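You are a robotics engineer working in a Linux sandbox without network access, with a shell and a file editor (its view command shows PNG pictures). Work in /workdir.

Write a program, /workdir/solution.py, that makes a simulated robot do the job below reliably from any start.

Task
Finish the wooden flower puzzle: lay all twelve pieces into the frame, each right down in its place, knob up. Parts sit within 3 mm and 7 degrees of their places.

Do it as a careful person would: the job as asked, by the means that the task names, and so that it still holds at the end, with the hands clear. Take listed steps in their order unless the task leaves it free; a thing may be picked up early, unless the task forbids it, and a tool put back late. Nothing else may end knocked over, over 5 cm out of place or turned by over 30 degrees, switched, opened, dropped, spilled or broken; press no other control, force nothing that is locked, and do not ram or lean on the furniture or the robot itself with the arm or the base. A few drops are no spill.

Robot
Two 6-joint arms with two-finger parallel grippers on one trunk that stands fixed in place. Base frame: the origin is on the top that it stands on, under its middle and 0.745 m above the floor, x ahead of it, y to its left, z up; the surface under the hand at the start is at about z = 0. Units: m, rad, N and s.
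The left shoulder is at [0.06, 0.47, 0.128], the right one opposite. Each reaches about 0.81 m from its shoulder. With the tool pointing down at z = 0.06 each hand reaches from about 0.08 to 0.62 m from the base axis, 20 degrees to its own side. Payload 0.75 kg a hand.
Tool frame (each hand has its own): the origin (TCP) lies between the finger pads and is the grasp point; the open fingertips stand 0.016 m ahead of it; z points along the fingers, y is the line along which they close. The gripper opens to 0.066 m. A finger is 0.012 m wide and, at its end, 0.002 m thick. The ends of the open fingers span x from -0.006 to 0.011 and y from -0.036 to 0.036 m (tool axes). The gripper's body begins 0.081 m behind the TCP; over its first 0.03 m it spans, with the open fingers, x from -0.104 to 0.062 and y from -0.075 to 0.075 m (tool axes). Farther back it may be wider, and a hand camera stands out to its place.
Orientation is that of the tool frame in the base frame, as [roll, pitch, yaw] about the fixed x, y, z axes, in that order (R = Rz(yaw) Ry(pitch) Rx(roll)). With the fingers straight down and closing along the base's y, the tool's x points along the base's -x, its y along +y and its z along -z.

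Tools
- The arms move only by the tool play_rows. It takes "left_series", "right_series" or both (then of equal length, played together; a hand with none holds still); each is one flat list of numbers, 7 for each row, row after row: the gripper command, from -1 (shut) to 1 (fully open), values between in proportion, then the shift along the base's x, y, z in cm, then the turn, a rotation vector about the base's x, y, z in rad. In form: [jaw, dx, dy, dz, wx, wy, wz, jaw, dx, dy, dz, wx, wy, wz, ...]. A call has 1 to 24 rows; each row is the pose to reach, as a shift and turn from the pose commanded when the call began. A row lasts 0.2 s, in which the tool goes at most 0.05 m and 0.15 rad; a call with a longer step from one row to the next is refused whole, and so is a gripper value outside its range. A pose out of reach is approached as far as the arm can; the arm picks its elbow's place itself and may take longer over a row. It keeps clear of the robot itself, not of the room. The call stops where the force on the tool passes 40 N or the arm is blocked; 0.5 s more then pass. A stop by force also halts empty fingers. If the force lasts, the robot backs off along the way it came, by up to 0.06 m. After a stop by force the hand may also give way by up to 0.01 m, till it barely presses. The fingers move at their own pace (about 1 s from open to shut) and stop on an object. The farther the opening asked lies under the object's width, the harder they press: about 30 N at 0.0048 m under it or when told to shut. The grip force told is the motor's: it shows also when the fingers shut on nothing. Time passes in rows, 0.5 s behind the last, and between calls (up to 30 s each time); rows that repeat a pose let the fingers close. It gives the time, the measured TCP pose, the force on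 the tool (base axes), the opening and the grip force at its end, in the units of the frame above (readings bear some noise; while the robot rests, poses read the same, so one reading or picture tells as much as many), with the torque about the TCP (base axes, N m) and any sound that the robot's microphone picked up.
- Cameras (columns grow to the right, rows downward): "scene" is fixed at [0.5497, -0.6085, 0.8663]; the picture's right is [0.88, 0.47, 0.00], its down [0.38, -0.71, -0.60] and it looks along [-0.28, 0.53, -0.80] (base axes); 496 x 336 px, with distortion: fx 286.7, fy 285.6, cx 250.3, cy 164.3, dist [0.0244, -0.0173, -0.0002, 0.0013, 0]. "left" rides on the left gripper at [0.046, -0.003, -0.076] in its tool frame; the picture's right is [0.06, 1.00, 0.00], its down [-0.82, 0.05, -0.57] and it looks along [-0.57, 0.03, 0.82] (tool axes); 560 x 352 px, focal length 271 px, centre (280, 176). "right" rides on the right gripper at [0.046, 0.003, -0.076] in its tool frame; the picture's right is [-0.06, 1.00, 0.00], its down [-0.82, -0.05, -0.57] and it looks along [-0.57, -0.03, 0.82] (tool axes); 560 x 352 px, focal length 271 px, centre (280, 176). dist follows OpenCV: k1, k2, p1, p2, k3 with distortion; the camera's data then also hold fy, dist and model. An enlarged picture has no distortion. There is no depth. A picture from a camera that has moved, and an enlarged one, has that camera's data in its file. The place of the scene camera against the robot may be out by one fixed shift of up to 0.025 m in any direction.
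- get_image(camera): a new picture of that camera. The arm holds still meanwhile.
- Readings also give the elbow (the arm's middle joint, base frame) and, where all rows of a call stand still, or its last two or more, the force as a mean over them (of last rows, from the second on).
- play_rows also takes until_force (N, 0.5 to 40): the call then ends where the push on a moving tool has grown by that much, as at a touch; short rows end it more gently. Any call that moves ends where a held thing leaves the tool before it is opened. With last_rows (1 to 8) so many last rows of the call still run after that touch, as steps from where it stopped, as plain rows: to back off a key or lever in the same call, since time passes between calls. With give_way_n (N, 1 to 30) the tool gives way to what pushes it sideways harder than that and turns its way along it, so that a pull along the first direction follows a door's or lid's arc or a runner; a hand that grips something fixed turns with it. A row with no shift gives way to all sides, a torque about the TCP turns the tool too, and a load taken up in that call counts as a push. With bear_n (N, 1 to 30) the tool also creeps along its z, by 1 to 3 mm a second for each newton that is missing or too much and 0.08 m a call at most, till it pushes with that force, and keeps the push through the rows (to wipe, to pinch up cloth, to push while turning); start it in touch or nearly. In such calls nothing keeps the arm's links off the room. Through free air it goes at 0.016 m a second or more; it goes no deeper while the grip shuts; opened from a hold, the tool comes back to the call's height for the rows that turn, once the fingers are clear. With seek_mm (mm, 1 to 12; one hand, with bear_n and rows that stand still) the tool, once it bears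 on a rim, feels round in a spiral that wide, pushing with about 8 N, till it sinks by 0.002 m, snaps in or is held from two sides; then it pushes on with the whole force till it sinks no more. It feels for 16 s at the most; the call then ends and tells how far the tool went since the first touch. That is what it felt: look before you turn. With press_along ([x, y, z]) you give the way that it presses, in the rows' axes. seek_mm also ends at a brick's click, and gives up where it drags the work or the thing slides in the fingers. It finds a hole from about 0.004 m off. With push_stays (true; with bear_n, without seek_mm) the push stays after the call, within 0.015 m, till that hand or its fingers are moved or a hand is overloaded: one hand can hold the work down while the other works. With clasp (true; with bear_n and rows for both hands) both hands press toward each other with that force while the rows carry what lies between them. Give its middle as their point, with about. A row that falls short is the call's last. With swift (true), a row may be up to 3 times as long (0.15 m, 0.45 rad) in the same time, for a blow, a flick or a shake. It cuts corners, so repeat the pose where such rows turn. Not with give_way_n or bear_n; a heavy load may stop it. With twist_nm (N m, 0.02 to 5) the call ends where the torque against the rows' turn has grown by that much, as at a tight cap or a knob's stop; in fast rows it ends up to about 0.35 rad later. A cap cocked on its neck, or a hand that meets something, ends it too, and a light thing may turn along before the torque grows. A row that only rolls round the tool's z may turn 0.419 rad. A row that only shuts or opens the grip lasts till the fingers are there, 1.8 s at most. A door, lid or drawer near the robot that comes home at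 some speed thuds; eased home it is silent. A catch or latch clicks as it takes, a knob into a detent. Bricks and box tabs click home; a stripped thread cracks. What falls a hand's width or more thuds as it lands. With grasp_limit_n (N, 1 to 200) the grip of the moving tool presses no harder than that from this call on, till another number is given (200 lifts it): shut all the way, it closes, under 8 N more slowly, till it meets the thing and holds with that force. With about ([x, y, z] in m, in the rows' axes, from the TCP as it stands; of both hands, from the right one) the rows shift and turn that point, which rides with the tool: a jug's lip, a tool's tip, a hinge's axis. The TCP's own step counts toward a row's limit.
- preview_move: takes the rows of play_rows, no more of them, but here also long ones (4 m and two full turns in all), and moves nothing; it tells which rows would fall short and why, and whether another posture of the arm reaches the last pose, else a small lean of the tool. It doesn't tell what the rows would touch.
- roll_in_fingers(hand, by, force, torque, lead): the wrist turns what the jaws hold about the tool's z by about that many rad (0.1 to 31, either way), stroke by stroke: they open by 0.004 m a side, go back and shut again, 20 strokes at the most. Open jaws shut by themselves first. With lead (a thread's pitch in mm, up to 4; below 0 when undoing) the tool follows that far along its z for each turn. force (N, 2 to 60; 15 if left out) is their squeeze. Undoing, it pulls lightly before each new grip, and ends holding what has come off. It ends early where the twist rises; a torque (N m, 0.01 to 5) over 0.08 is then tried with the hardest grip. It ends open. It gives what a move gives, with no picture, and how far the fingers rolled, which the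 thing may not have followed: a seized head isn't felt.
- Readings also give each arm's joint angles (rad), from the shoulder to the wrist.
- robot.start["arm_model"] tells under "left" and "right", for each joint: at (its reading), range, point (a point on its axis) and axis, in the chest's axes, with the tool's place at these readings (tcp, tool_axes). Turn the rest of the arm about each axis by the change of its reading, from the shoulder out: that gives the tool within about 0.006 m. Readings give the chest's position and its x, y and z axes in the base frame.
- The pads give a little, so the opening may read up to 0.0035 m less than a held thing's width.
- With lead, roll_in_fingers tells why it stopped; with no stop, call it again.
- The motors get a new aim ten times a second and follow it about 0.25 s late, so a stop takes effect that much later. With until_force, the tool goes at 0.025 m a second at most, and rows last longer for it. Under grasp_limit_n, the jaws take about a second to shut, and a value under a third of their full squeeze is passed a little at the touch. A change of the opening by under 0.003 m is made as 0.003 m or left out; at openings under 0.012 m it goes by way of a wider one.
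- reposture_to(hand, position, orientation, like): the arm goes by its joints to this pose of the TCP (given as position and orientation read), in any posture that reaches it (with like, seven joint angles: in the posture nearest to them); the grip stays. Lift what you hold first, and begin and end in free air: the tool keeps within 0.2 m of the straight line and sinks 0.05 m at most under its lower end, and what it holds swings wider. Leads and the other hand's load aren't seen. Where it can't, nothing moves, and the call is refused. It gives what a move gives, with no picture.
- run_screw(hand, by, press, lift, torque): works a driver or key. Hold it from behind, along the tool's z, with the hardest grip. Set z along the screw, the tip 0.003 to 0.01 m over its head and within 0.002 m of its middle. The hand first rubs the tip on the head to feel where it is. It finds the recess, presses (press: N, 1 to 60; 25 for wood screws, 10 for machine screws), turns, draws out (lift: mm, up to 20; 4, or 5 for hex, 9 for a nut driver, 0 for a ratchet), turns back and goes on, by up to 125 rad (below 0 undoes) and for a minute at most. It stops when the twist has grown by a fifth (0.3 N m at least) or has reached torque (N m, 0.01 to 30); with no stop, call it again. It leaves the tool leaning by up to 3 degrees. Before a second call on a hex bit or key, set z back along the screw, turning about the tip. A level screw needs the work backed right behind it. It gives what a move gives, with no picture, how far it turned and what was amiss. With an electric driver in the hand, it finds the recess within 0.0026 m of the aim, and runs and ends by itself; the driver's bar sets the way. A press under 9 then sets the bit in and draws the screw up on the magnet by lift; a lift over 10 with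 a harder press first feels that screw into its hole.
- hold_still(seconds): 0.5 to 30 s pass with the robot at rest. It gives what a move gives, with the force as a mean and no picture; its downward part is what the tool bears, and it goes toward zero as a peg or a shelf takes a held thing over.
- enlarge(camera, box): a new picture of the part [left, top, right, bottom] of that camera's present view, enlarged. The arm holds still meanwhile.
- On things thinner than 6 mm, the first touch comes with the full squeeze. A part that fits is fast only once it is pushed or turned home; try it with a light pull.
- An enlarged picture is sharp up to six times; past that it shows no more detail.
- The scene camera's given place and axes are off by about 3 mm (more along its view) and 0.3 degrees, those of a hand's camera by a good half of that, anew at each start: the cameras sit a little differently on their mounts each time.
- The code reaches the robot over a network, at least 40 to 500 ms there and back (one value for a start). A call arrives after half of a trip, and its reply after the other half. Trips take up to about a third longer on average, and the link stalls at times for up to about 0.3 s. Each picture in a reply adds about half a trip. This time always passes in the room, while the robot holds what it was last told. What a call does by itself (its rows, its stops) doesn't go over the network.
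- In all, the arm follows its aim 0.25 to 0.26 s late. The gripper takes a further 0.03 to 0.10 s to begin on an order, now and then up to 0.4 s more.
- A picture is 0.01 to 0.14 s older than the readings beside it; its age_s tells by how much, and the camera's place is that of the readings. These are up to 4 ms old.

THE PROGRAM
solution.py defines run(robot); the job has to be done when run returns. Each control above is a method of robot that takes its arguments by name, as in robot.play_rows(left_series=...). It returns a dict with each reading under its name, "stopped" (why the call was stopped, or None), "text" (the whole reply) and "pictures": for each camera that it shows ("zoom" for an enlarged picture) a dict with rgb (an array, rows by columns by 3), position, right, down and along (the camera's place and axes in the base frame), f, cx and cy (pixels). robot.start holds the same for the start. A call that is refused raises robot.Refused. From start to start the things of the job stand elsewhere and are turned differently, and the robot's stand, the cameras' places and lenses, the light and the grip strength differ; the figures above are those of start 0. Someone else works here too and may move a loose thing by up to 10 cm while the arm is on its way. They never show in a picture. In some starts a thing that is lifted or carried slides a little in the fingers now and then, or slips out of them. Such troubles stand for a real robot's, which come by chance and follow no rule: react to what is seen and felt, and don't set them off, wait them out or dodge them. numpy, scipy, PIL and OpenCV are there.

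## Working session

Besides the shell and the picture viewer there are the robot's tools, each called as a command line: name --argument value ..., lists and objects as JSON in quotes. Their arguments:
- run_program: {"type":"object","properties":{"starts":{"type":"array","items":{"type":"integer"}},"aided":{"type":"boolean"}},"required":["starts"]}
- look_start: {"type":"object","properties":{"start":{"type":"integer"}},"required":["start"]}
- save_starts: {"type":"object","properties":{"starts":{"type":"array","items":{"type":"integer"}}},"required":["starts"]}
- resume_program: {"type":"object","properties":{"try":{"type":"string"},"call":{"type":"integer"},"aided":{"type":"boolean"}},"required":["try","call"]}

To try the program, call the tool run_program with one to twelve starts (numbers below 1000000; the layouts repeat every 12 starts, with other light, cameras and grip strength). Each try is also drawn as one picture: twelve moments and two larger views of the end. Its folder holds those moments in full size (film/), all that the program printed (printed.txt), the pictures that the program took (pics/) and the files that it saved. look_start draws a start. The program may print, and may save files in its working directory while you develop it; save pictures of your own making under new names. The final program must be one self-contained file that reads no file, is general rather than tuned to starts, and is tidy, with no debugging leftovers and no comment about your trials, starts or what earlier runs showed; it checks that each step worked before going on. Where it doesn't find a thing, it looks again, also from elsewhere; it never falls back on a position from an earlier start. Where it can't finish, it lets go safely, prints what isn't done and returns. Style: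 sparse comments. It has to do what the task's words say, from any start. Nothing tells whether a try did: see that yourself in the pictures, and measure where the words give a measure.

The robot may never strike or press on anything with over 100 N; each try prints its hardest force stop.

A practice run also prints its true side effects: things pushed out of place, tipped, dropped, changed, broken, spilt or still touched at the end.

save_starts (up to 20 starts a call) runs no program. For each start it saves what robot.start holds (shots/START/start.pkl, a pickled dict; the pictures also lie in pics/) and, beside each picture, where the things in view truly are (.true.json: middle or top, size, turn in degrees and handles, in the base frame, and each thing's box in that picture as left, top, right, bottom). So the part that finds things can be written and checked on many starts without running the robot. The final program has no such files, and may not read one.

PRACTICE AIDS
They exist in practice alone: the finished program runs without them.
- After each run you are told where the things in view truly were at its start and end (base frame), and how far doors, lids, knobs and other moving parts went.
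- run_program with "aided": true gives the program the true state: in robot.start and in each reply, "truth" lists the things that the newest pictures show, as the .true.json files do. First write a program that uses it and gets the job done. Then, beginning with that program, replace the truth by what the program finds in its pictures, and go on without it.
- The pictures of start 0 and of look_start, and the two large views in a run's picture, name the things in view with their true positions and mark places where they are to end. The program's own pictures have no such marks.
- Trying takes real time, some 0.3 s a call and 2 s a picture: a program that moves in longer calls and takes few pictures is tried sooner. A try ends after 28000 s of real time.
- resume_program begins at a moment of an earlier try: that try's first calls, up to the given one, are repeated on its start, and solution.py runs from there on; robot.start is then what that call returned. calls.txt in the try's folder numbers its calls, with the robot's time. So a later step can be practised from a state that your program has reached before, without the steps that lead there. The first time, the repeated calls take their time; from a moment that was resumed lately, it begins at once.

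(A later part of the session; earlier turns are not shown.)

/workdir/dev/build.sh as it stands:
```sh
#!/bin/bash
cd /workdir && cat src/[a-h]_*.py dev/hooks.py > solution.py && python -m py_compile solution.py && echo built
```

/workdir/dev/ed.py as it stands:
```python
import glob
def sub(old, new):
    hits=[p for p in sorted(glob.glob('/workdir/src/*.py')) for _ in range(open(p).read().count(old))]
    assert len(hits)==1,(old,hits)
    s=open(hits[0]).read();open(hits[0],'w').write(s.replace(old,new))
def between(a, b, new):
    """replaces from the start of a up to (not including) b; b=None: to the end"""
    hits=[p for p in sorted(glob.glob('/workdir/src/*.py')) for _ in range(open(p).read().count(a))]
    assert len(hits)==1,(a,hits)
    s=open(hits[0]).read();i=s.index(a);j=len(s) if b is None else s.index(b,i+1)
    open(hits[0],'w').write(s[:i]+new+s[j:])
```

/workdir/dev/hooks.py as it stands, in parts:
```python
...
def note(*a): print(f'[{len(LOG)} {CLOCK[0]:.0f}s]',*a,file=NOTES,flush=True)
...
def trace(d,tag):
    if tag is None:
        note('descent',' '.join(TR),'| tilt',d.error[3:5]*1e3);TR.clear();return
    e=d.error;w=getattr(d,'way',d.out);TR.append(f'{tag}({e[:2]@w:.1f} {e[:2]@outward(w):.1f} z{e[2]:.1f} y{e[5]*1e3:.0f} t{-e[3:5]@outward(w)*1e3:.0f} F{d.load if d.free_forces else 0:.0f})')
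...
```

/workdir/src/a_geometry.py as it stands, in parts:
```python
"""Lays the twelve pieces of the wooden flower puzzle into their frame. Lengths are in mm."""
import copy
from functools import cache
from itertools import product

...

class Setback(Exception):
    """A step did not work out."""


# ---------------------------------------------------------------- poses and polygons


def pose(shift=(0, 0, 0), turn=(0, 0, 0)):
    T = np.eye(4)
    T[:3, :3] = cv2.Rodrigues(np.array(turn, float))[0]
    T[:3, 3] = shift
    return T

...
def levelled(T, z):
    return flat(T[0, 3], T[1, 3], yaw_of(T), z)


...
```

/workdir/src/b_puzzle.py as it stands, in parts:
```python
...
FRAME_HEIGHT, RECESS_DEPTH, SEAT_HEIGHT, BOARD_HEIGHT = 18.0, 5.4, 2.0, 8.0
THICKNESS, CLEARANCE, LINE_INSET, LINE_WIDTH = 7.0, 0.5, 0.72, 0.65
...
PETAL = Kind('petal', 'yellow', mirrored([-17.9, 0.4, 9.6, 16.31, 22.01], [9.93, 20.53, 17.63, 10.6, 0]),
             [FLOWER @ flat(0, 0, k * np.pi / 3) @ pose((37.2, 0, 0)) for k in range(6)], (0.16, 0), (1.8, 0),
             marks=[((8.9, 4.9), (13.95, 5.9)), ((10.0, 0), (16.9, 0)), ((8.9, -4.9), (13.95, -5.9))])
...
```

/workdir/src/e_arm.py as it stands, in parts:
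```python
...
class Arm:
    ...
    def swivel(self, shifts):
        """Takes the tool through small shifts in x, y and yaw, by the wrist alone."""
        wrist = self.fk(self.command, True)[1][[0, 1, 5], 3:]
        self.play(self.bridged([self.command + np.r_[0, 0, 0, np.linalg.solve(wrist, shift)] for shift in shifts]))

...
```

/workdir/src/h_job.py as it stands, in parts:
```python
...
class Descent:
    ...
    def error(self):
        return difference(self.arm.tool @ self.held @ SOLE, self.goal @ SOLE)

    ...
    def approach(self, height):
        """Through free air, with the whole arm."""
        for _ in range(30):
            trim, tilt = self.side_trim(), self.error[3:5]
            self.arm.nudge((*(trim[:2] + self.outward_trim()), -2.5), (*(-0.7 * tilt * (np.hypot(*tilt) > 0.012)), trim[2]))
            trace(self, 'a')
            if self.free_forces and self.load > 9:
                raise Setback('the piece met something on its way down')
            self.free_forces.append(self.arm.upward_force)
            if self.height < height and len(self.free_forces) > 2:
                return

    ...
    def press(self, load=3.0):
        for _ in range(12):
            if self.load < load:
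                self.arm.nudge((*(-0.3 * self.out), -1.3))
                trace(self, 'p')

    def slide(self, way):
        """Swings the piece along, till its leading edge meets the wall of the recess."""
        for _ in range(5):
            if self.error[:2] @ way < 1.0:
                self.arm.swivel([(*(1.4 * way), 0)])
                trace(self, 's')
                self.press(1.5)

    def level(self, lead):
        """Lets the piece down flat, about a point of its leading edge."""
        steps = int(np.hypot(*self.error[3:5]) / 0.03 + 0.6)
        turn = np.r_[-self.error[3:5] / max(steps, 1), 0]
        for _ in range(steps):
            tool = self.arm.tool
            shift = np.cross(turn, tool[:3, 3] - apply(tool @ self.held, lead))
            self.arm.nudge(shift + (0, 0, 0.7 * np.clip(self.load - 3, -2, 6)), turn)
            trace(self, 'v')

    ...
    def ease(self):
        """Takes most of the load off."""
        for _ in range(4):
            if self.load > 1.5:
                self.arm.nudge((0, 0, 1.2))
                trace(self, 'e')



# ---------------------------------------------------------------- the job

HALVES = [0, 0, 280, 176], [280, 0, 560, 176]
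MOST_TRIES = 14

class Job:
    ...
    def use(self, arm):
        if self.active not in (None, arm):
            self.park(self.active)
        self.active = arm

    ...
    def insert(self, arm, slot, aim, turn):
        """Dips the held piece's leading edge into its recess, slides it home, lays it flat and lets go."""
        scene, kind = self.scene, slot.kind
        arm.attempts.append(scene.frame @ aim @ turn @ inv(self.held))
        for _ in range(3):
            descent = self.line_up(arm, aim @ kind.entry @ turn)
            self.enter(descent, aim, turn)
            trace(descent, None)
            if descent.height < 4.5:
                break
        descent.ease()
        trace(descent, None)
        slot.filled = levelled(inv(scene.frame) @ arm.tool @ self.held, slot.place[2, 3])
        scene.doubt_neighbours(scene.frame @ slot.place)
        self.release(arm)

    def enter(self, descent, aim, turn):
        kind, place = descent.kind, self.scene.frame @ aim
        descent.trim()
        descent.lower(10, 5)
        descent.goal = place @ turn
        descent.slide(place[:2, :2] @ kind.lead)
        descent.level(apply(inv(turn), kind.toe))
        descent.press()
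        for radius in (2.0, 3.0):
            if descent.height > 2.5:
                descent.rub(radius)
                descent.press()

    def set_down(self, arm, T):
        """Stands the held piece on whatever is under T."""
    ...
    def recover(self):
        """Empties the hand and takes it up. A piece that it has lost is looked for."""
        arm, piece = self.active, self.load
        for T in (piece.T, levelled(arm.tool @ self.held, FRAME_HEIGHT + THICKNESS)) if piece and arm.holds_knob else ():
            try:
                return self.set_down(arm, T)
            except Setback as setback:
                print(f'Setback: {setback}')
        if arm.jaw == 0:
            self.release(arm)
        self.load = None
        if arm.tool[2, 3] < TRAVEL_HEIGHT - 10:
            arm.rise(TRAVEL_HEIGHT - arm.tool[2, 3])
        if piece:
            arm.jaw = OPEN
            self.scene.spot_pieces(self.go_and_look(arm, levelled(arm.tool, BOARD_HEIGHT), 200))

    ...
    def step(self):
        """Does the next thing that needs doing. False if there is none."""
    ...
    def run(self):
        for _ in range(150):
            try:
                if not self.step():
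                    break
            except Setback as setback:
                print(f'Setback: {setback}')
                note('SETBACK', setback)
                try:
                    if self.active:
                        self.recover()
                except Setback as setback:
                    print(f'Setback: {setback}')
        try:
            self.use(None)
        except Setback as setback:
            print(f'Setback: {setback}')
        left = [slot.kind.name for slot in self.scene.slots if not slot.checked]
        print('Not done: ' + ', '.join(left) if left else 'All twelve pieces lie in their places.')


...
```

```bash
cd /workdir; python dev/sm.py '027_*'
```

```text
## 027_start4
 SURVEY SURVEY
27/124s large leaf 0 left 0.1 [255. 0.] room0.5 <way38 r0 z0.4> c0:0.27/0.59
38/192s long leaf 1 right 50.01 left [60. 0.]
45/267s long leaf 1 left 0.04 [135. 0.] room0.5 <way-65 r0 z1.7> c1:0.11/0.45
63/338s broad leaf 2 right 1.24 left [240. -28.6]
70/410s broad leaf 2 left 0.12 [105. 0.] SETBACK@71 the broad leaf is not under the hand SETBACK@75 the broad leaf is not where it was
77/450s broad leaf 2 left 0.12 [285. 0.] room0.5 <way-39 r2 z4.6> <way-39 r0 z-0.1> c2:None/0.36 c2:0.36/0.63
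95/544s small leaf 3 left 0.04 [45. 0.] room0.5 <way50 r0 z-0.5> c3:None/0.39 c3:0.29/0.6
108/611s stalk 4 left 0.28 [270. 0.] room0.5 <way141 r0 z-0.7> c4:0.98/0.56
119/682s petal 5 right 0.09 [315. 0.] room1.1 <way122 r0 z0.5> c5:0.17/0.69
130/754s petal 10 left 0.29 [75. 13.8] room0.45 <way70 r0 z1.8> (c5:2.61/0.71) c10:0.4/0.73 c5:2.34/0.7 c5:2.62/0.71
146/821s petal 5 right 0.48 [0. 0.] room0.32 <way122 r0 z-0.3> c5:0.11/0.7 c10:0.56/0.7 INTRUDER@157 9 10 -0.035525958795628226
159/897s petal 10 right 0.08 [345. 0.] room0.43 <way-174 r0 z-0.1> c10:0.11/0.69 c5:0.19/0.71
172/977s petal 9 right 0.06 [240. 0.] room0.55 <way-111 r0 z0.6> c9:0.15/0.71 c10:0.17/0.71
185/1044s petal 8 left 0.05 [195. 0.] room0.55 <way-166 r0 z0.2> c8:0.21/0.64 c9:0.11/0.6
198/1106s petal 7 left 0.05 [255. 0.] room0.61 <way-103 r0 z0.1> c7:0.37/0.59 c8:3.17/0.73 c8:3.3/0.67
213/1174s petal 8 right 0.51 [300. 13.8] room0.24 <way-51 r0 z0.2> c8:0.25/0.65 c9:3.61/0.67 c9:3.75/0.76
229/1241s petal 9 left 0.18 [105. 0.] room0.52 <way131 r0 z1.5> c9:0.18/0.6 c8:0.41/0.63 c10:0.3/0.74 SURVEY SURVEY
258/1332s petal 6 right 0.27 [45. 13.8] room0.3 <way63 r0 z-0.0> c6:0.16/0.61 c5:0.37/0.66
272/1392s middle 11 right 0.23 [315. 6.9] room0.2 <way126 r0 z0.2> c11:0.15/0.44 c9:0.28/0.67 c10:0.12/0.69 c7:0.24/0.62 c3:0.55/0.49 c2:None/0.36 c2:0.25/0.62 c4:1.06/0.56 c4:0.54/0.57 c0:0.24/0.6 END@303 cpu 249 real 1650 calls 1377
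## 027_start7
 SURVEY SURVEY
27/130s large leaf 0 left 0.09 [240. 0.] room0.5 <way28 r0 z-0.0> c0:0.32/0.6
38/212s long leaf 1 right 0.85 [75. 20.6] room0.5 <way45 r0 z-0.5> c1:0.3/0.45
49/298s broad leaf 2 right 0.6 [195. -20.6] room0.5 <way67 r2 z5.0> <way67 r0 z0.7> c2:0.2/0.68
65/413s small leaf 3 left 0.23 [240. -6.9] room0.5 <way41 r0 z0.5> c3:0.38/0.62
76/499s stalk 4 left 0.25 [285. 0.] room0.5 <way130 r0 z0.3> c4:0.96/0.55
87/581s petal 5 right 0.1 [315. 0.] room1.1 <way113 r0 z0.6> c5:0.46/0.7
98/659s petal 10 right 0.08 [15. 0.] room0.11 <way177 r0 z-0.3> c10:0.29/0.72 c5:0.28/0.7
111/741s petal 6 right 0.07 [45. 0.] room0.45 <way54 r0 z0.5> c6:0.23/0.7 c5:0.22/0.73
124/808s petal 9 left 0.49 [285. -13.8] SETBACK@125 the petal is not under the hand
127/825s petal 9 left 0.48 [285. -13.8] room0.5 <way121 r0 z0.5> c9:0.33/0.7 c10:0.24/0.71
140/911s petal 7 left 0.36 [270. 20.6] room0.33 <way-112 r0 z-1.0> c7:0.23/0.7 SETBACK@154 the petal is not where it was
156/1003s petal 8 left 0.46 [345. -13.8] room0.4 <way-175 r0 z-0.4> c8:0.2/0.7 c9:0.19/0.72 c7:0.23/0.71
171/1084s middle 11 right 0.12 [330. 6.9] room0.63 <way118 r0 z0.2> c11:0.43/0.55 c9:0.16/0.71 c10:0.17/0.7 c6:0.07/0.69 c2:0.25/0.68 c4:0.55/0.58 c0:0.94/0.58 c3:0.65/0.61 END@198 cpu 158 real 1243 calls 929
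## 027_start8
 SURVEY SURVEY
27/128s large leaf 0 left 0.53 [285. 20.6] room0.5 <way-72 r0 z-1.0> c0:0.25/0.58
38/194s long leaf 1 right 0.04 [105. 0.] room0.5 <way-58 r0 z-0.5> c1:0.19/0.6
49/276s broad leaf 2 right 1.17 [105. -20.6] room0.5 <way-33 r0 z-0.3> c2:0.28/0.57
60/348s small leaf 3 left 0.52 [300. 20.6] room0.5 <way-53 r0 z0.4> c3:0.32/0.61
71/405s stalk 4 left 0.29 [90. -13.8] room0.5 <way23 r0 z-0.3> c4:0.67/0.46
82/502s petal 10 right 0.69 [75. 20.6] room1.1 <way75 r0 z-0.9> c10:1.51/0.65 c10:1.48/0.76 c10:1.42/0.7
97/578s petal 10 left 0.28 [330. 13.8] room1.1 <way-27 r0 z-0.7> c10:0.12/0.69
108/643s petal 5 left 0.18 [75. 0.] room0.66 <way-85 r0 z-0.8> c5:0.59/0.53 c10:0.1/0.7
121/718s petal 9 right 0.36 [300. -6.9] room0.47 <way136 r0 z-0.4> c9:0.13/0.58 c10:0.13/0.66
134/786s petal 8 right 0.2 [195. 6.9] room0.46 <way-161 r0 z-1.7> c8:0.16/0.63
146/855s petal 7 left 0.07 [345. 0.] room0.53 <way149 r0 z-0.5> c7:0.2/0.52 c8:0.26/0.59 INTRUDER@157 6 5 -0.10548983579477933
159/935s petal 5 left 0.38 [300. 6.9] room0.66 <way-85 r0 z-0.2> c5:0.22/0.52 c10:0.1/0.71
172/998s petal 6 left 0.08 [15. 0.] room0.26 <way-147 r0 z-0.8> c6:0.25/0.49 c7:0.23/0.54
186/1072s middle 11 right 1.0 [210. -28.6] room0.56 <way17 r0 z-0.0> c11:0.63/0.55 c8:0.19/0.59 c5:0.29/0.52 c3:0.43/0.6 c0:0.3/0.57 (c4:1.48/0.48) c4:0.43/0.46 END@212 cpu 167 real 1266 calls 1008
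## 027_start9
 SURVEY SURVEY
27/130s large leaf 0 left 1.1 [300. 28.6] room0.5 <way-64 r2 z4.2> c0:3.94/0.7 c0:3.93/0.64
40/206s large leaf 0 right 0.1 [240. -6.9] room0.5 <way44 r0 z0.5> c0:0.3/0.62
51/277s long leaf 1 right 0.06 [135. 0.] room0.5 <way-61 r0 z-0.5> c1:0.34/0.65
62/342s broad leaf 2 right 0.16 [165. -13.8] room0.5 <way-35 r0 z1.5> c2:0.31/0.63
73/412s small leaf 3 left 1.08 [150. -28.6] room0.5 <way-46 r0 z1.7> c3:0.47/0.53
84/489s stalk 4 left 0.74 [255. 20.6] room0.5 <way31 r0 z-1.2> c4:0.33/0.49
95/567s petal 10 right 0.66 [60. 28.6] room1.1 <way73 r0 z-0.8> c10:0.2/0.71
106/643s petal 5 left 0.6 [300. 20.6] room0.45 <way-78 r0 z-0.2> c5:0.45/0.59 c10:0.34/0.77
119/716s petal 9 right 0.47 [330. -13.8] room0.31 <way134 r0 z0.2> c9:0.14/0.66 c10:0.19/0.67
132/795s petal 6 left 0.22 [60. -6.9] room0.51 <way-139 r0 z0.7> c6:0.35/0.55
146/883s petal 7 left 0.24 [315. -6.9] room0.6 <way157 r0 z0.5> c7:0.11/0.62
158/967s petal 8 right 0.43 [210. 13.8] room0.59 <way-163 r0 z0.5> c8:0.22/0.64
171/1041s middle 11 right 1.15 [270. -28.6] room0.26 <way16 r0 z1.5> c11:0.28/0.52 c8:0.16/0.63 c5:0.16/0.7 c2:0.49/0.62 c1:0.31/0.64 c4:0.55/0.53 c0:0.22/0.64 c3:0.51/0.59 END@198 cpu 137 real 1187 calls 917
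```

View /workdir/runs/027_start4/film.png

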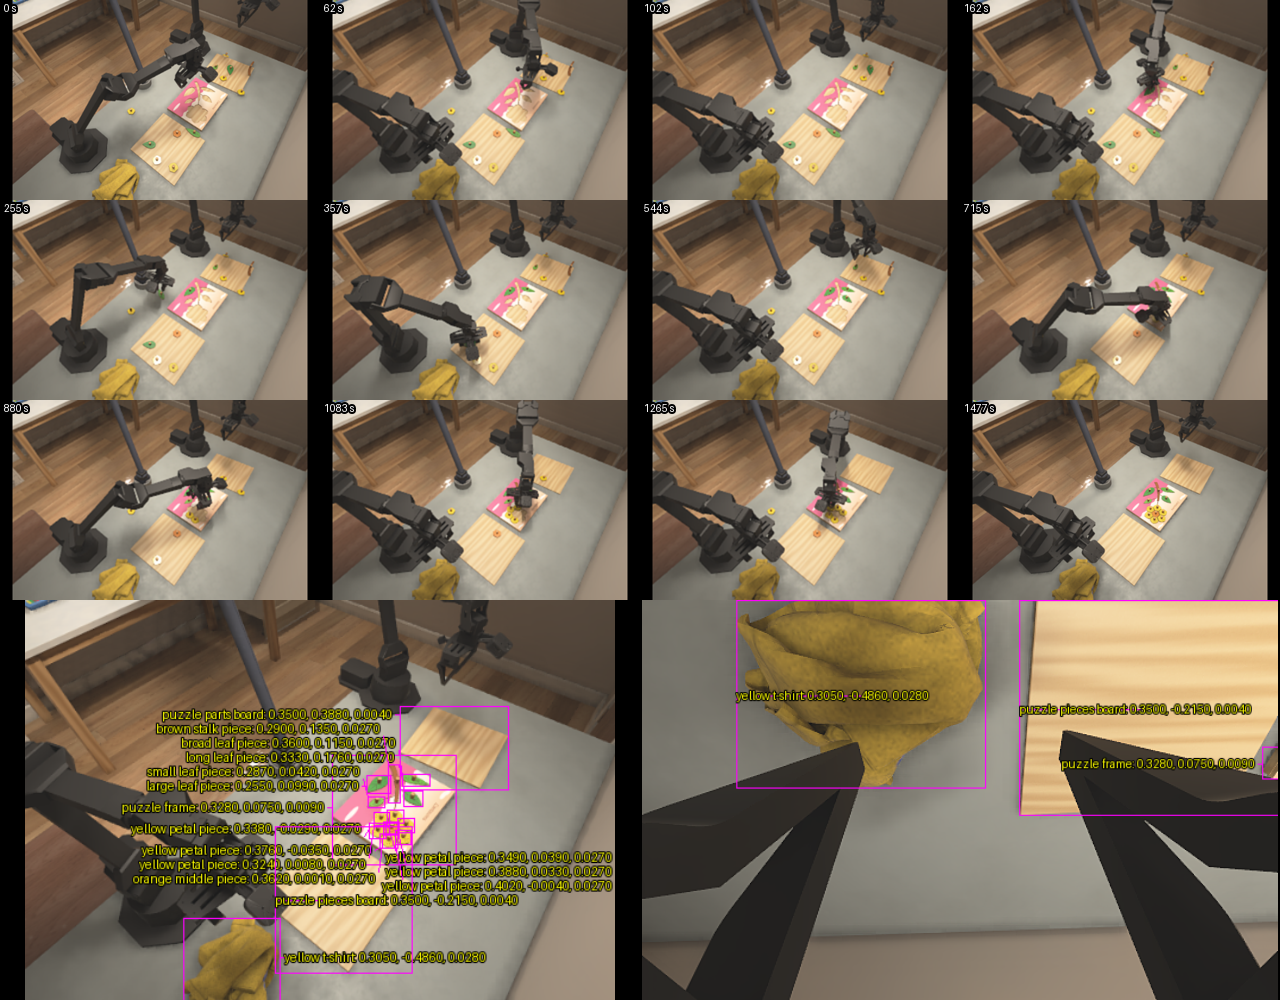

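```bash
cd /workdir; ls runs/027_start4; du -sh runs; df -h /workdir | tail -1; sed -n '/^\[63 /,/^\[80 /p' runs/027_start4/notes.txt | cut -c1-200; echo; sed -n '/^\[124 /,/^\[128 /p' runs/027_start7/notes.txt | cut -c1-200; sed -n '/^\[150 /,/^\[157 /p' runs/027_start7/notes.txt | cut -c1-200; grep survey runs/027_start7/notes.txt runs/027_start4/notes.txt | cut -c1-900
```

```text
calls.txt
film
film.png
log.pkl
notes.txt
pics
printed.txt
solution.py
4.5G	runs
/dev/vda        252G  6.1G   76G   8% /
[63 338s] inspect broad leaf 0.51 115 [ 2.5 -1.  -2.7  1.4 -2.6 21.1]
[63 338s] ===== broad leaf 2 right 1.24 left False [240.  -28.6]
[64 353s] pick 32 0.64 118 [-0.4  0.  -0.5  0.4 -3.7 -1.1] [-0.4 -1.2  1.8 12.4  5.1  1.1]
[65 357s] pick 0 0.56 96 [ 0.3 -0.  -0.4 -0.2  1.4 -0.3] [ 1.1 -1.3  0.1  6.2  1.7  4.2]
[66 367s] held 0.52 53 [ 1.6 -1.1 -1.  -1.2  3.7  4.5]
[67 367s] track 1 0.91 29 [-0.3  1.   0.5  1.7  2.4 -2.1]
[68 370s] search 0.57 365
[68 395s] descent a(-2.7 -3.1 z35.1 y6 t-8 F0) a(-2.0 0.7 z32.6 y-1 t-6 F1) a(-0.4 0.9 z30.6 y-2 t-11 F1) a(-0.1 0.9 z29.1 y-2 t-11 F1) a(1.1 1.3 z27.2 y-3 t-13 F2) a(1.2 1.1 z25.6 y-3 t-14 F2) a(-1.3
[70 410s] inspect broad leaf 0.6 119 [ 0.7 -4.5 -0.9 -1.  -5.6  4.2]
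[70 410s] ===== broad leaf 2 left 0.12 None False [105.   0.]
[71 422s] pick 32 0.0 118 [-0.   0.  -0.   0.   0.2  0. ] [ 0.1  0.8  0.5  3.2  6.9 -4.5]
[71 422s] SETBACK the broad leaf is not under the hand
[72 434s] inspect broad leaf 0.01 118 [-0.1  0.   0.  -3.3 -3.7 -3.9]
[73 437s] inspect broad leaf 0.01 115 [ 0.1 -0.1  0.   1.3  0.  -0. ]
[74 440s] inspect broad leaf 0.01 118 [ 0.  -0.2  0.   0.3 -0.3 -1.8]
[75 444s] SETBACK the broad leaf is not where it was
[77 450s] inspect broad leaf 0.62 119 [ 0.4 -3.2 -6.8 15.4 -7.2 13.5]
[77 450s] ===== broad leaf 2 left 0.12 None False [285.   0.]
[78 456s] pick 32 0.66 112 [ 0.4  0.1  0.3  2.2  0.1 -0.3] [-0.6 -1.8  1.   3.  -0.5  0.9]
[79 459s] pick 0 0.6 86 [ 0.1  0.5 -0.9 -0.7 -0.7  1.7] [ 1.1 -1.5 -1.3  1.3  3.9  0.2]
[79 465s] aim [0. 0. 0. 0. 0. 0.] 0.5
[80 468s] held 0.53 34 [-0.8  0.   0.3 -7.8  6.7  3.8]

[124 808s] inspect petal 0.74 89 [ 0.4  0.6 -2.9  6.  22.4  1.8]
[124 808s] ===== petal 9 left 0.49 None False [285.  -13.8]
[125 814s] pick 32 0.0 91 [ 0.1 -0.   0.  -0.3  0.1  0. ] [-0.3 -0.8 -0.9 -5.2  1.7  1.6]
[125 814s] SETBACK the petal is not under the hand
[127 825s] inspect petal 0.74 90 [ 1.1  1.1 -4.2 -7.4 26.4 -1.6]
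[127 825s] ===== petal 9 left 0.48 None False [285.  -13.8]
[128 832s] pick 32 0.64 91 [-0.6 -0.3  0.1  0.9  2.1 -0.8] [ 1.2 -0.1  1.2  1.9 -1.7 -2.6]
[150 978s] check! petal 7 0.23 0.7 90 3.6 [ 0.2  0.5  0.3 -2.6  1.8 -4.5]
[151 989s] inspect petal 0.04 91 [  -8.7   -9.5   -0.1    8.2    5.5 1063.6]
[152 992s] inspect petal 0.06 90 [  13.7  -10.3   -0.1   -4.2  -14.5 1109.4]
[153 996s] inspect petal 0.0 91 [-0.  -0.   0.  -0.1  0.1  0.2]
[154 998s] SETBACK the petal is not where it was
[156 1003s] inspect petal 0.73 90 [ 0.2  0.7 -1.3 -9.2  8.   0.1]
[156 1003s] ===== petal 8 left 0.46 None False [345.  -13.8]
[157 1009s] pick 32 0.71 91 [-0.1  0.  -0.  -0.3  0.5 -0.1] [-0.2 -1.2 -0.5 -1.5 -1.2 -1.1]
runs/027_start7/notes.txt:[19 102s] survey [('stalk', 0.35, [278.0, -482.0]), ('middle', 0.54, [347.0, -230.0]), ('long leaf', 0.74, [483.0, -324.0]), ('petal', 0.71, [462.0, -396.0]), ('petal', 0.58, [357.0, -369.0]), ('broad leaf', 0.61, [209.0, -381.0]), ('petal', 0.68, [258.0, -314.0])]
runs/027_start7/notes.txt:[25 122s] survey [('stalk', 0.35, [278.0, -482.0]), ('middle', 0.54, [347.0, -230.0]), ('long leaf', 0.74, [483.0, -324.0]), ('petal', 0.71, [462.0, -396.0]), ('petal', 0.58, [357.0, -369.0]), ('broad leaf', 0.61, [209.0, -381.0]), ('petal', 0.68, [258.0, -314.0]), ('small leaf', 0.68, [259.0, 239.0]), ('petal', 0.56, [471.0, 166.0]), ('petal', 0.62, [357.0, 185.0]), ('stalk', 0.73, [428.0, 316.0]), ('large leaf', 0.77, [348.0, 341.0]), ('petal', 0.75, [238.0, 321.0])]
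runs/027_start4/notes.txt:[19 99s] survey [('long leaf', 0.61, [414.0, -93.0]), ('stalk', 0.31, [279.0, -407.0]), ('petal', 0.68, [361.0, -300.0]), ('middle', 0.63, [357.0, -145.0]), ('petal', 0.67, [434.0, -286.0]), ('broad leaf', 0.69, [288.0, -267.0])]
runs/027_start4/notes.txt:[25 117s] survey [('long leaf', 0.61, [414.0, -93.0]), ('stalk', 0.31, [279.0, -407.0]), ('petal', 0.68, [361.0, -300.0]), ('middle', 0.63, [357.0, -145.0]), ('petal', 0.67, [434.0, -286.0]), ('broad leaf', 0.69, [288.0, -267.0]), ('petal', 0.69, [488.0, 284.0]), ('stalk', 0.73, [452.0, 499.0]), ('large leaf', 0.81, [360.0, 413.0]), ('petal', 0.66, [363.0, 319.0]), ('petal', 0.42, [279.0, 511.0]), ('small leaf', 0.57, [278.0, 368.0])]
runs/027_start4/notes.txt:[249 1308s] survey [('stalk', 0.31, [279.0, -407.0]), ('middle', 0.63, [357.0, -145.0]), ('petal', 0.39, [98.0, -177.0])]
runs/027_start4/notes.txt:[256 1326s] survey [('stalk', 0.31, [279.0, -407.0]), ('middle', 0.63, [357.0, -145.0]), ('petal', 0.62, [93.0, -190.0])]
```

```bash
cd /workdir; for r in "130 146" "198 213" "213 229"; do set -- $r; awk -v a=$1 -v b=$2 '{n=substr($1,2)+0} n>=a&&n<b' runs/027_start4/notes.txt | grep -E "=====|aim|descent|check" | sed -E 's/ a\([^)]*\)//g' | cut -c1-1300; echo; done;  awk '{n=substr($1,2)+0} n>=82&&n<97' runs/027_start8/notes.txt | grep -E "=====|aim|descent|check" | sed -E 's/ a\([^)]*\)//g' | cut -c1-1300; awk '{n=substr($1,2)+0} n>=108&&n<121' runs/027_start8/notes.txt | grep -E "=====|aim|descent|check" | sed -E 's/ a\([^)]*\)//g' | cut -c1-1300
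```

```text
[130 754s] ===== petal 10 left 0.29 None False [75.  13.8]
[132 766s] aim [ 0.  -0.   0.   0.   0.   0.4] 0.45
[137 795s] descent way70 cam-3 t(-1.4 0.8 z15.4 y2 t1 F-1) t(0.6 1.9 z15.1 y3 t-7 F-3) t(-0.2 1.8 z15.4 y4 t-4 F-2) l(-0.6 1.5 z15.5 y4 t-4 F-3) l(-0.6 1.2 z15.5 y4 t-5 F-2) l(-0.2 0.6 z15.5 y4 t-6 F-1) l(0.1 -0.0 z15.6 y2 t-7 F-1) l(-0.0 -0.2 z14.8 y2 t-6 F-1) l(0.1 -0.8 z14.5 y2 t-8 F-1) l(0.9 -2.5 z14.4 y-0 t-10 F1) l(0.3 -1.7 z11.8 y-2 t-9 F1) l(-0.6 -0.7 z8.4 y-0 t-8 F0) l(-1.2 -0.6 z6.2 y2 t-7 F2) l(-1.2 -0.8 z6.2 y4 t-7 F1) l(-1.3 -0.1 z4.9 y4 t-7 F3) s(-2.7 -0.3 z4.5 y6 t153 F3) s(-2.6 0.2 z3.3 y8 t148 F3) s(-2.5 0.4 z3.3 y10 t143 F2) s(-2.4 0.5 z3.2 y13 t140 F2) s(-2.2 0.6 z3.2 y17 t130 F0) p(-2.0 0.8 z3.2 y18 t129 F2) v(-1.5 0.5 z3.1 y20 t100 F5) v(-1.8 0.3 z2.3 y22 t67 F4) v(-1.4 -0.0 z1.9 y23 t33 F4) v(-1.3 -0.2 z1.8 y25 t3 F4) | tilt [-1.3 -6.2]
[137 796s] descent e(-1.2 -0.2 z1.9 y27 t-0 F2) e(-0.9 -0.2 z1.8 y25 t-3 F1) | tilt [-7.5 -5. ]
[139 801s] check petal 5 2.61 0.71 88 4.1 [  -0.9    4.1    2.7  112.6 -106.8  158.3]
[140 801s] check! petal 10 0.4 0.73 84 3.6 [-0.9 -0.3 -0.1  2.7 -0.4 24.6]
[142 802s] check! petal 5 2.34 0.7 90 3.5 [  -1.4    4.2    2.1  111.6 -106.2  157.9]
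[144 804s] check! petal 5 2.62 0.71 90 3.6 [  -1.     4.2    2.7  111.2 -104.1  156.7]

[198 1106s] ===== petal 7 left 0.05 None False [255.   0.]
[200 1119s] aim [-0.3  0.   0.   0.   0.  -0.1] 0.61
[205 1152s] descent way-103 cam1 l(-0.7 0.5 z19.7 y9 t2 F2) l(-0.8 0.9 z19.5 y9 t2 F0) l(-0.4 -1.3 z15.0 y9 t0 F-0) l(-0.5 -1.5 z13.8 y11 t0 F0) l(-0.4 -1.7 z12.6 y11 t0 F-1) l(-0.3 -1.9 z12.0 y11 t0 F-1) l(-0.3 -1.9 z11.8 y11 t0 F0) l(-0.5 -1.9 z8.4 y11 t-1 F-2) l(-0.4 -1.7 z7.7 y10 t-1 F-1) l(-0.5 -1.2 z7.7 y10 t-0 F-1) l(-0.4 -0.8 z7.3 y9 t-0 F0) l(-0.2 0.2 z6.8 y9 t0 F0) l(-0.4 0.3 z3.8 y9 t-0 F1) s(-2.3 0.7 z3.7 y9 t160 F3) s(-2.4 0.8 z3.5 y4 t157 F3) s(-2.3 0.6 z3.7 y2 t156 F4) s(-2.7 0.8 z2.9 y-3 t147 F4) s(-0.6 -0.3 z2.5 y-6 t134 F-1) p(-0.6 -0.5 z2.5 y-6 t134 F2) v(-0.4 -0.4 z1.9 y-6 t111 F-1) v(-0.3 -0.4 z1.4 y-6 t87 F0) v(-0.1 -0.7 z0.8 y-6 t57 F3) v(0.3 -0.8 z0.3 y-5 t32 F4) v(0.9 -0.8 z0.1 y-1 t3 F3) p(0.9 -0.8 z0.1 y-1 t3 F7) | tilt [-7. -3.]
[205 1154s] descent e(1.0 -0.7 z0.1 y-1 t2 F5) e(0.9 -0.8 z0.1 y-1 t2 F7) e(0.9 -0.6 z0.1 y-1 t2 F2) e(0.9 -0.6 z0.1 y-1 t2 F-2) | tilt [-5.8 -4.6]
[207 1158s] check! petal 7 0.37 0.59 91 3.4 [  0.4   0.8  -0.2  -3.    2.6 -21.9]
[209 1160s] check! petal 8 3.17 0.73 89 3.5 [   0.7    0.5    3.1   21.6 -171.6  102.2]
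[211 1162s] check! petal 8 3.3 0.67 85 3.4 [   0.8    0.5    3.2   22.2 -175.9  103. ]

[213 1174s] ===== petal 8 right 0.51 None False [300.   13.8]
[215 1188s] aim [ 0.   0.3  0.   0.   0.  -6.7] 0.24
[220 1218s] descent way-51 cam4 l(-1.4 -0.9 z18.4 y9 t2 F-2) l(-1.2 -0.6 z18.4 y9 t0 F-2) l(-1.1 -0.3 z18.5 y10 t-1 F-2) l(-0.7 0.3 z18.4 y10 t-2 F-1) l(-0.5 0.7 z18.2 y7 t-3 F-1) l(0.5 1.5 z18.0 y8 t-8 F2) l(-0.6 0.7 z15.1 y7 t-4 F1) l(-1.2 -0.0 z11.9 y5 t-4 F1) l(-1.3 -0.1 z11.7 y5 t-3 F-3) l(-1.3 -0.1 z11.6 y3 t-3 F-1) l(-1.4 -0.2 z10.0 y1 t-2 F-0) l(-1.0 0.3 z10.0 y1 t-3 F-0) l(-0.2 1.3 z9.4 y-2 t-6 F-0) l(0.3 1.8 z8.8 y-1 t-10 F2) l(0.1 2.0 z7.1 y-2 t-9 F2) l(0.0 0.9 z4.4 y-1 t-7 F1) s(-1.4 0.6 z4.0 y-3 t151 F0) p(-0.7 0.9 z3.6 y-3 t146 F2) s(-0.7 1.0 z3.3 y-3 t145 F2) s(-0.4 1.8 z2.9 y-7 t139 F3) s(-0.4 1.8 z2.7 y-10 t134 F3) s(-0.4 1.8 z2.8 y-12 t133 F5) v(-0.6 1.7 z2.1 y-19 t109 F7) v(-0.6 1.6 z1.7 y-27 t83 F3) v(-0.6 1.7 z1.0 y-27 t54 F2) v(-0.6 1.4 z0.5 y-30 t27 F4) v(-0.2 1.4 z0.2 y-32 t4 F3) | tilt [-2.5 -3.7]
[220 1219s] descent e(-0.2 1.4 z0.3 y-32 t2 F1) | tilt [-1.3 -2.2]
[222 1223s] check! petal 8 0.25 0.65 84 4.0 [ 0.5 -0.2  0.2  1.1  2.5 -1.3]
[224 1225s] check! petal 9 3.61 0.67 83 4.0 [  1.1   1.1   3.7 189.8 -83.9 146.2]
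[226 1228s] check petal 7 0.16 0.74 86 4.9 [-0.  -0.4  0.3 -0.4  2.1  4.9]
[227 1228s] check! petal 9 3.75 0.76 85 3.7 [  1.    1.1   4.  189.9 -84.1 146.6]

[82 502s] ===== petal 10 right 0.69 None False [75.  20.6]
[84 514s] aim [-2.   0.   0.   0.   0.   1.1] 1.1
[89 551s] descent way75 cam4 t(0.1 0.9 z19.0 y-10 t-1 F-1) l(0.1 1.0 z18.8 y-9 t-3 F-1) l(0.3 0.5 z18.8 y-11 t-3 F0) l(0.2 0.3 z17.2 y-11 t-4 F1) l(0.1 0.2 z17.1 y-11 t-4 F-1) l(0.3 -0.2 z17.1 y-11 t-4 F-1) l(-0.2 0.7 z13.7 y-13 t-3 F-1) l(-0.0 0.2 z13.5 y-13 t-5 F-0) l(-0.0 0.2 z13.4 y-13 t-5 F-1) l(0.4 -0.2 z13.6 y-14 t-5 F0) l(0.5 -0.4 z12.2 y-16 t-6 F1) l(-0.3 1.5 z7.1 y-16 t-4 F-1) l(-0.4 1.5 z7.0 y-16 t-4 F-2) l(-0.4 1.1 z7.0 y-15 t-4 F-1) l(-0.4 1.1 z6.9 y-15 t-4 F-1) l(-0.3 0.8 z6.0 y-15 t-4 F-1) l(-0.5 1.3 z4.3 y-15 t-3 F-1) s(-1.9 1.3 z4.3 y-15 t155 F-2) p(-1.8 0.6 z3.6 y-14 t155 F-2) p(-1.3 -0.3 z3.9 y-14 t152 F0) p(-1.5 -0.7 z3.1 y-12 t151 F4) s(-1.6 -0.7 z2.8 y-9 t145 F2) s(-1.5 -0.7 z2.6 y-6 t137 F2) s(-1.6 -0.7 z2.4 y-2 t130 F1) p(-1.5 -0.8 z2.4 y-3 t130 F4) s(-1.6 -0.6 z2.0 y1 t125 F4) v(-1.4 -1.4 z1.0 y4 t91 F5) v(-1.2 -1.3 z0.4 y6 t63 F4) v(-1.3 -1.3 z-0.5 y9 t33 F3) v(-0.7 -1.2 z-0.9 y11 t1 F4) | tilt [2.1 0.2]
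[89 552s] descent e(-0.7 -1.1 z-0.8 y11 t0 F1) | tilt [0.8 0. ]
[91 556s] check! petal 10 1.51 0.65 82 4.0 [ -3.3   1.5   0.1  -0.2   0.7 -14.1]
[93 558s] check! petal 10 1.48 0.76 82 4.0 [ -3.3   1.4   0.2   0.9   2.2 -13.9]
[95 561s] check! petal 10 1.42 0.7 85 3.8 [ -3.2   1.1   0.5  -1.8  -2.9 -14.4]
[108 643s] ===== petal 5 left 0.18 None False [75.  0.]
[110 660s] aim [-0.5  0.   0.   0.   0.  -0.8] 0.66
[115 692s] descent way-85 cam-160 t(0.5 0.3 z17.1 y3 t3 F0) l(0.6 0.1 z16.4 y3 t2 F-1) l(0.4 -0.8 z14.2 y4 t3 F-0) l(0.4 -0.3 z14.0 y4 t2 F0) l(0.5 -0.0 z13.9 y4 t3 F0) l(0.4 -0.7 z11.3 y6 t2 F0) l(0.4 -0.5 z11.1 y6 t3 F0) l(0.5 -0.1 z10.6 y6 t3 F1) l(0.5 -0.4 z9.4 y7 t3 F0) l(0.6 -0.2 z9.2 y7 t1 F1) l(0.5 0.7 z9.1 y9 t0 F1) l(0.5 -0.3 z6.5 y9 t1 F2) l(0.2 -0.0 z5.8 y9 t2 F2) l(-0.0 -0.1 z4.2 y10 t2 F1) s(-2.0 -0.1 z4.0 y7 t162 F-0) p(-1.9 -0.2 z3.7 y6 t162 F1) p(-2.1 -0.1 z3.3 y6 t162 F3) s(-3.0 0.6 z2.3 y4 t158 F3) s(-2.9 0.5 z2.2 y-1 t151 F2) s(-2.9 0.5 z2.2 y-5 t146 F4) s(-2.9 0.5 z2.0 y-5 t142 F4) v(-3.0 0.4 z0.9 y-7 t114 F5) v(-2.9 0.3 z0.4 y-9 t85 F3) v(-2.8 -0.0 z0.1 y-10 t59 F2) v(-1.6 -0.1 z-0.6 y-9 t28 F4) v(-1.2 -0.1 z-0.7 y-7 t1 F2) p(-1.1 -0.1 z-0.8 y-5 t-1 F4) | tilt [2.  0.9]
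[115 694s] descent e(-1.1 -0.1 z-0.8 y-5 t-1 F3) e(-1.1 -0.1 z-0.8 y-5 t-1 F0) | tilt [2.  0.9]
[117 703s] check! petal 5 0.59 0.53 91 3.5 [ -1.1   0.8   0.4   3.1  -5.7 -12.7]
[119 705s] check! petal 10 0.1 0.7 87 3.6 [ 0.1 -0.2 -0.   2.7 -1.4 -4.2]
```

```bash
cd /workdir; cat > dev/slips.py <<'E'
import sys,re,glob
import numpy as np
for run in sorted(glob.glob('/workdir/runs/'+sys.argv[1])):
    sc=[]
    for l in open(run+'/notes.txt'):
        m=re.match(r'\[(\d+) (\d+)s\] held ([\d.]+) (\d+) (.*)',l)
        if m:
            sc.append(float(m[3]))
            if '[' not in m[5]: print(run[-12:],l.strip());continue
            v=np.array(m[5].strip('[] ').split(),float)
            if abs(v[2])>2.5 or np.hypot(*v[3:5])>70 or abs(v[5])>70 or np.hypot(*v[:2])>3 or float(m[3])<0.38: print(run[-12:],l.strip())
        if ' STOP ' in l or ' SOUND ' in l: print(run[-12:],l.strip()[:300])
E
python dev/slips.py '027*'; grep -h sighted runs/027*/notes.txt | cut -c1-150;  grep -h "track" runs/027*/notes.txt | awk '$5<0.45' | cut -c1-120 | head -30
```

```text
s/027_start4 [232 1254s] held 0.68 35 [ -0.1   2.7   2.2 100.5  46.9 -11. ]
[6 31s] sighted right 6 0.92 [322.   89.1  18. ] [ -0.7   0.7  -4.5  71.3 -15.6  21. ]
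[12 67s] sighted left 6 0.89 [338.3  80.3  18. ] [-22.   -4.7  -1.5  39.2 -18.9 -34.4]
[13 77s] sighted right 7 0.88 [338.4  80.4  18. ] [-31.6  -0.9  -0.2  71.5 -18.2  17.9]
[6 32s] sighted right 6 0.32 [324.2 -16.3  18. ] [-0.1  0.9  2.7  6.3 -0.  -9.8]
[12 70s] sighted left 6 0.48 [327.2 -17.7  18. ] [ 21.1   3.3  -1.6 -39.4 -32.   70.3]
[13 80s] sighted right 7 0.48 [326.8 -17.8  18. ] [-5.5  1.   2.   6.2  0.7 -5.8]
[6 31s] sighted right 6 0.37 [336.6  -2.2  18. ] [ 0.  -3.6  2.1 21.7 -5.2  5.1]
[12 69s] sighted left 6 0.39 [346.4  -8.6  18. ] [ -2.8  -2.7   4.2  27.5 -59.5  15.1]
[13 80s] sighted right 7 0.39 [346.3  -8.8  18. ] [-21.8  -5.7   5.6  21.7  -6.5   1.7]
[6 32s] sighted right 6 1.05 [398.5 -15.7  18. ] [-1.   0.5 -2.5 38.5 -7.6 47.8]
[12 72s] sighted left 6 1.11 [404.9 -21.3  18. ] [-24.2  -7.9  13.9  56.2 -13.  -21.4]
[13 81s] sighted right 7 1.09 [404.9 -21.2  18. ] [-17.6  -1.6   0.5  38.5  -8.4  37.8]
[160 1021s] track 1 0.4 350 [1.2 0.  0.3 5.4 3.5 1.6]
[34 154s] track 2 0.35 129 [ 0.2 -0.1 -1.  -6.6 -2.  -1. ]
```

```bash
cd /workdir; cat > dev/e3.py <<'E'
import sys;sys.path.insert(0,'dev')
from ed import *
sub('''        descent.ease()
        trace(descent, None)
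        slot.filled =''','''        descent.ease()
        if kind is PETAL and descent.height < 2.5:  # right out against the wall, which leaves room for the others
            descent.goal = scene.frame @ slot.place
            descent.slide(descent.goal[:2, 0], 0.0)
            descent.ease()
        trace(descent, None)
        slot.filled =''')
between("    def slide(self, way):","    def level(",'''    def slide(self, way, beyond):
        """Swings the piece along till it is that far beyond its goal, or the wall of the recess holds it."""
        for _ in range(5):
            if self.error[:2] @ way < beyond:
                self.arm.swivel([(*(1.4 * way), 0)])
                trace(self, 's')
                self.press(1.5)

''')
sub("descent.slide(place[:2, :2] @ kind.lead)","descent.slide(place[:2, :2] @ kind.lead, 1.0)")
between("        for T in (piece.T, levelled(arm.tool @ self.held","        if arm.jaw == 0:",'''        rests = [piece.T, levelled(arm.tool @ self.held, FRAME_HEIGHT + THICKNESS)] if piece else []
        for T in rests:
            if self.load and arm.holds_knob:
                with reported():
                    return self.set_down(arm, T)
''')
sub('''class Setback(Exception):
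    """A step did not work out."""
''','''class Setback(Exception):
    """A step did not work out."""


@contextmanager
def reported():
    try:
        yield
    except Setback as setback:
        note('SETBACK', setback)
        print(f'Setback: {setback}')
''')
sub("import copy\n","import copy\nfrom contextlib import contextmanager\n")
between("        for _ in range(150):","        left = [",'''        for _ in range(MOST_STEPS):
            with reported():
                if self.step():
                    continue
                break
            with reported():
                self.recover()
        with reported():
            self.use(None)
''')
sub("MOST_TRIES = 14","MOST_TRIES, MOST_STEPS = 14, 150")
sub('''        arm, piece = self.active, self.load
        rests''','''        arm, piece = self.active or self.arms[0], self.load
        rests''')
sub('''                trace(self, 'e')



''','''                trace(self, 'e')


''')
E
python dev/e3.py; sed -n '/def run(self)/,$p' src/h_job.py; sed -n '/def recover/,/course of the job/p' src/h_job.py
```

```text
    def run(self):
        for _ in range(MOST_STEPS):
            with reported():
                if self.step():
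                    continue
                break
            with reported():
                self.recover()
        with reported():
            self.use(None)
        left = [slot.kind.name for slot in self.scene.slots if not slot.checked]
        print('Not done: ' + ', '.join(left) if left else 'All twelve pieces lie in their places.')


def run(robot):
    Job(robot).run()
    def recover(self):
        """Empties the hand and takes it up. A piece that it has lost is looked for."""
        arm, piece = self.active or self.arms[0], self.load
        rests = [piece.T, levelled(arm.tool @ self.held, FRAME_HEIGHT + THICKNESS)] if piece else []
        for T in rests:
            if self.load and arm.holds_knob:
                with reported():
                    return self.set_down(arm, T)
        if arm.jaw == 0:
            self.release(arm)
        self.load = None
        if arm.tool[2, 3] < TRAVEL_HEIGHT - 10:
            arm.rise(TRAVEL_HEIGHT - arm.tool[2, 3])
        if piece:
            arm.jaw = OPEN
            self.scene.spot_pieces(self.go_and_look(arm, levelled(arm.tool, BOARD_HEIGHT), 200))

    # ------------------------------------------------------------ the course of the job
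```

```bash
cd /workdir; cat > dev/e4.py <<'E'
import sys;sys.path.insert(0,'dev')
from ed import *
between("        for _ in range(MOST_STEPS):","        with reported():\n            self.use(None)",'''        for _ in range(MOST_STEPS):
            try:
                if not self.step():
                    break
            except Setback as setback:
                note('SETBACK', setback)
                print(f'Setback: {setback}')
                with reported():
                    self.recover()
''')
sub('''            trace(self, 'a')
''','''            trace(self, 'a')
            if not self.arm.holds_knob:
                raise Setback(f'the {self.kind.name} slipped out')
''')
E
python dev/e4.py; dev/build.sh; rm -rf backup/src_e; cp -r src backup/src_e; rm -rf runs/0[01]*/pics runs/0[01]*/log.pkl
```

```text
built
```

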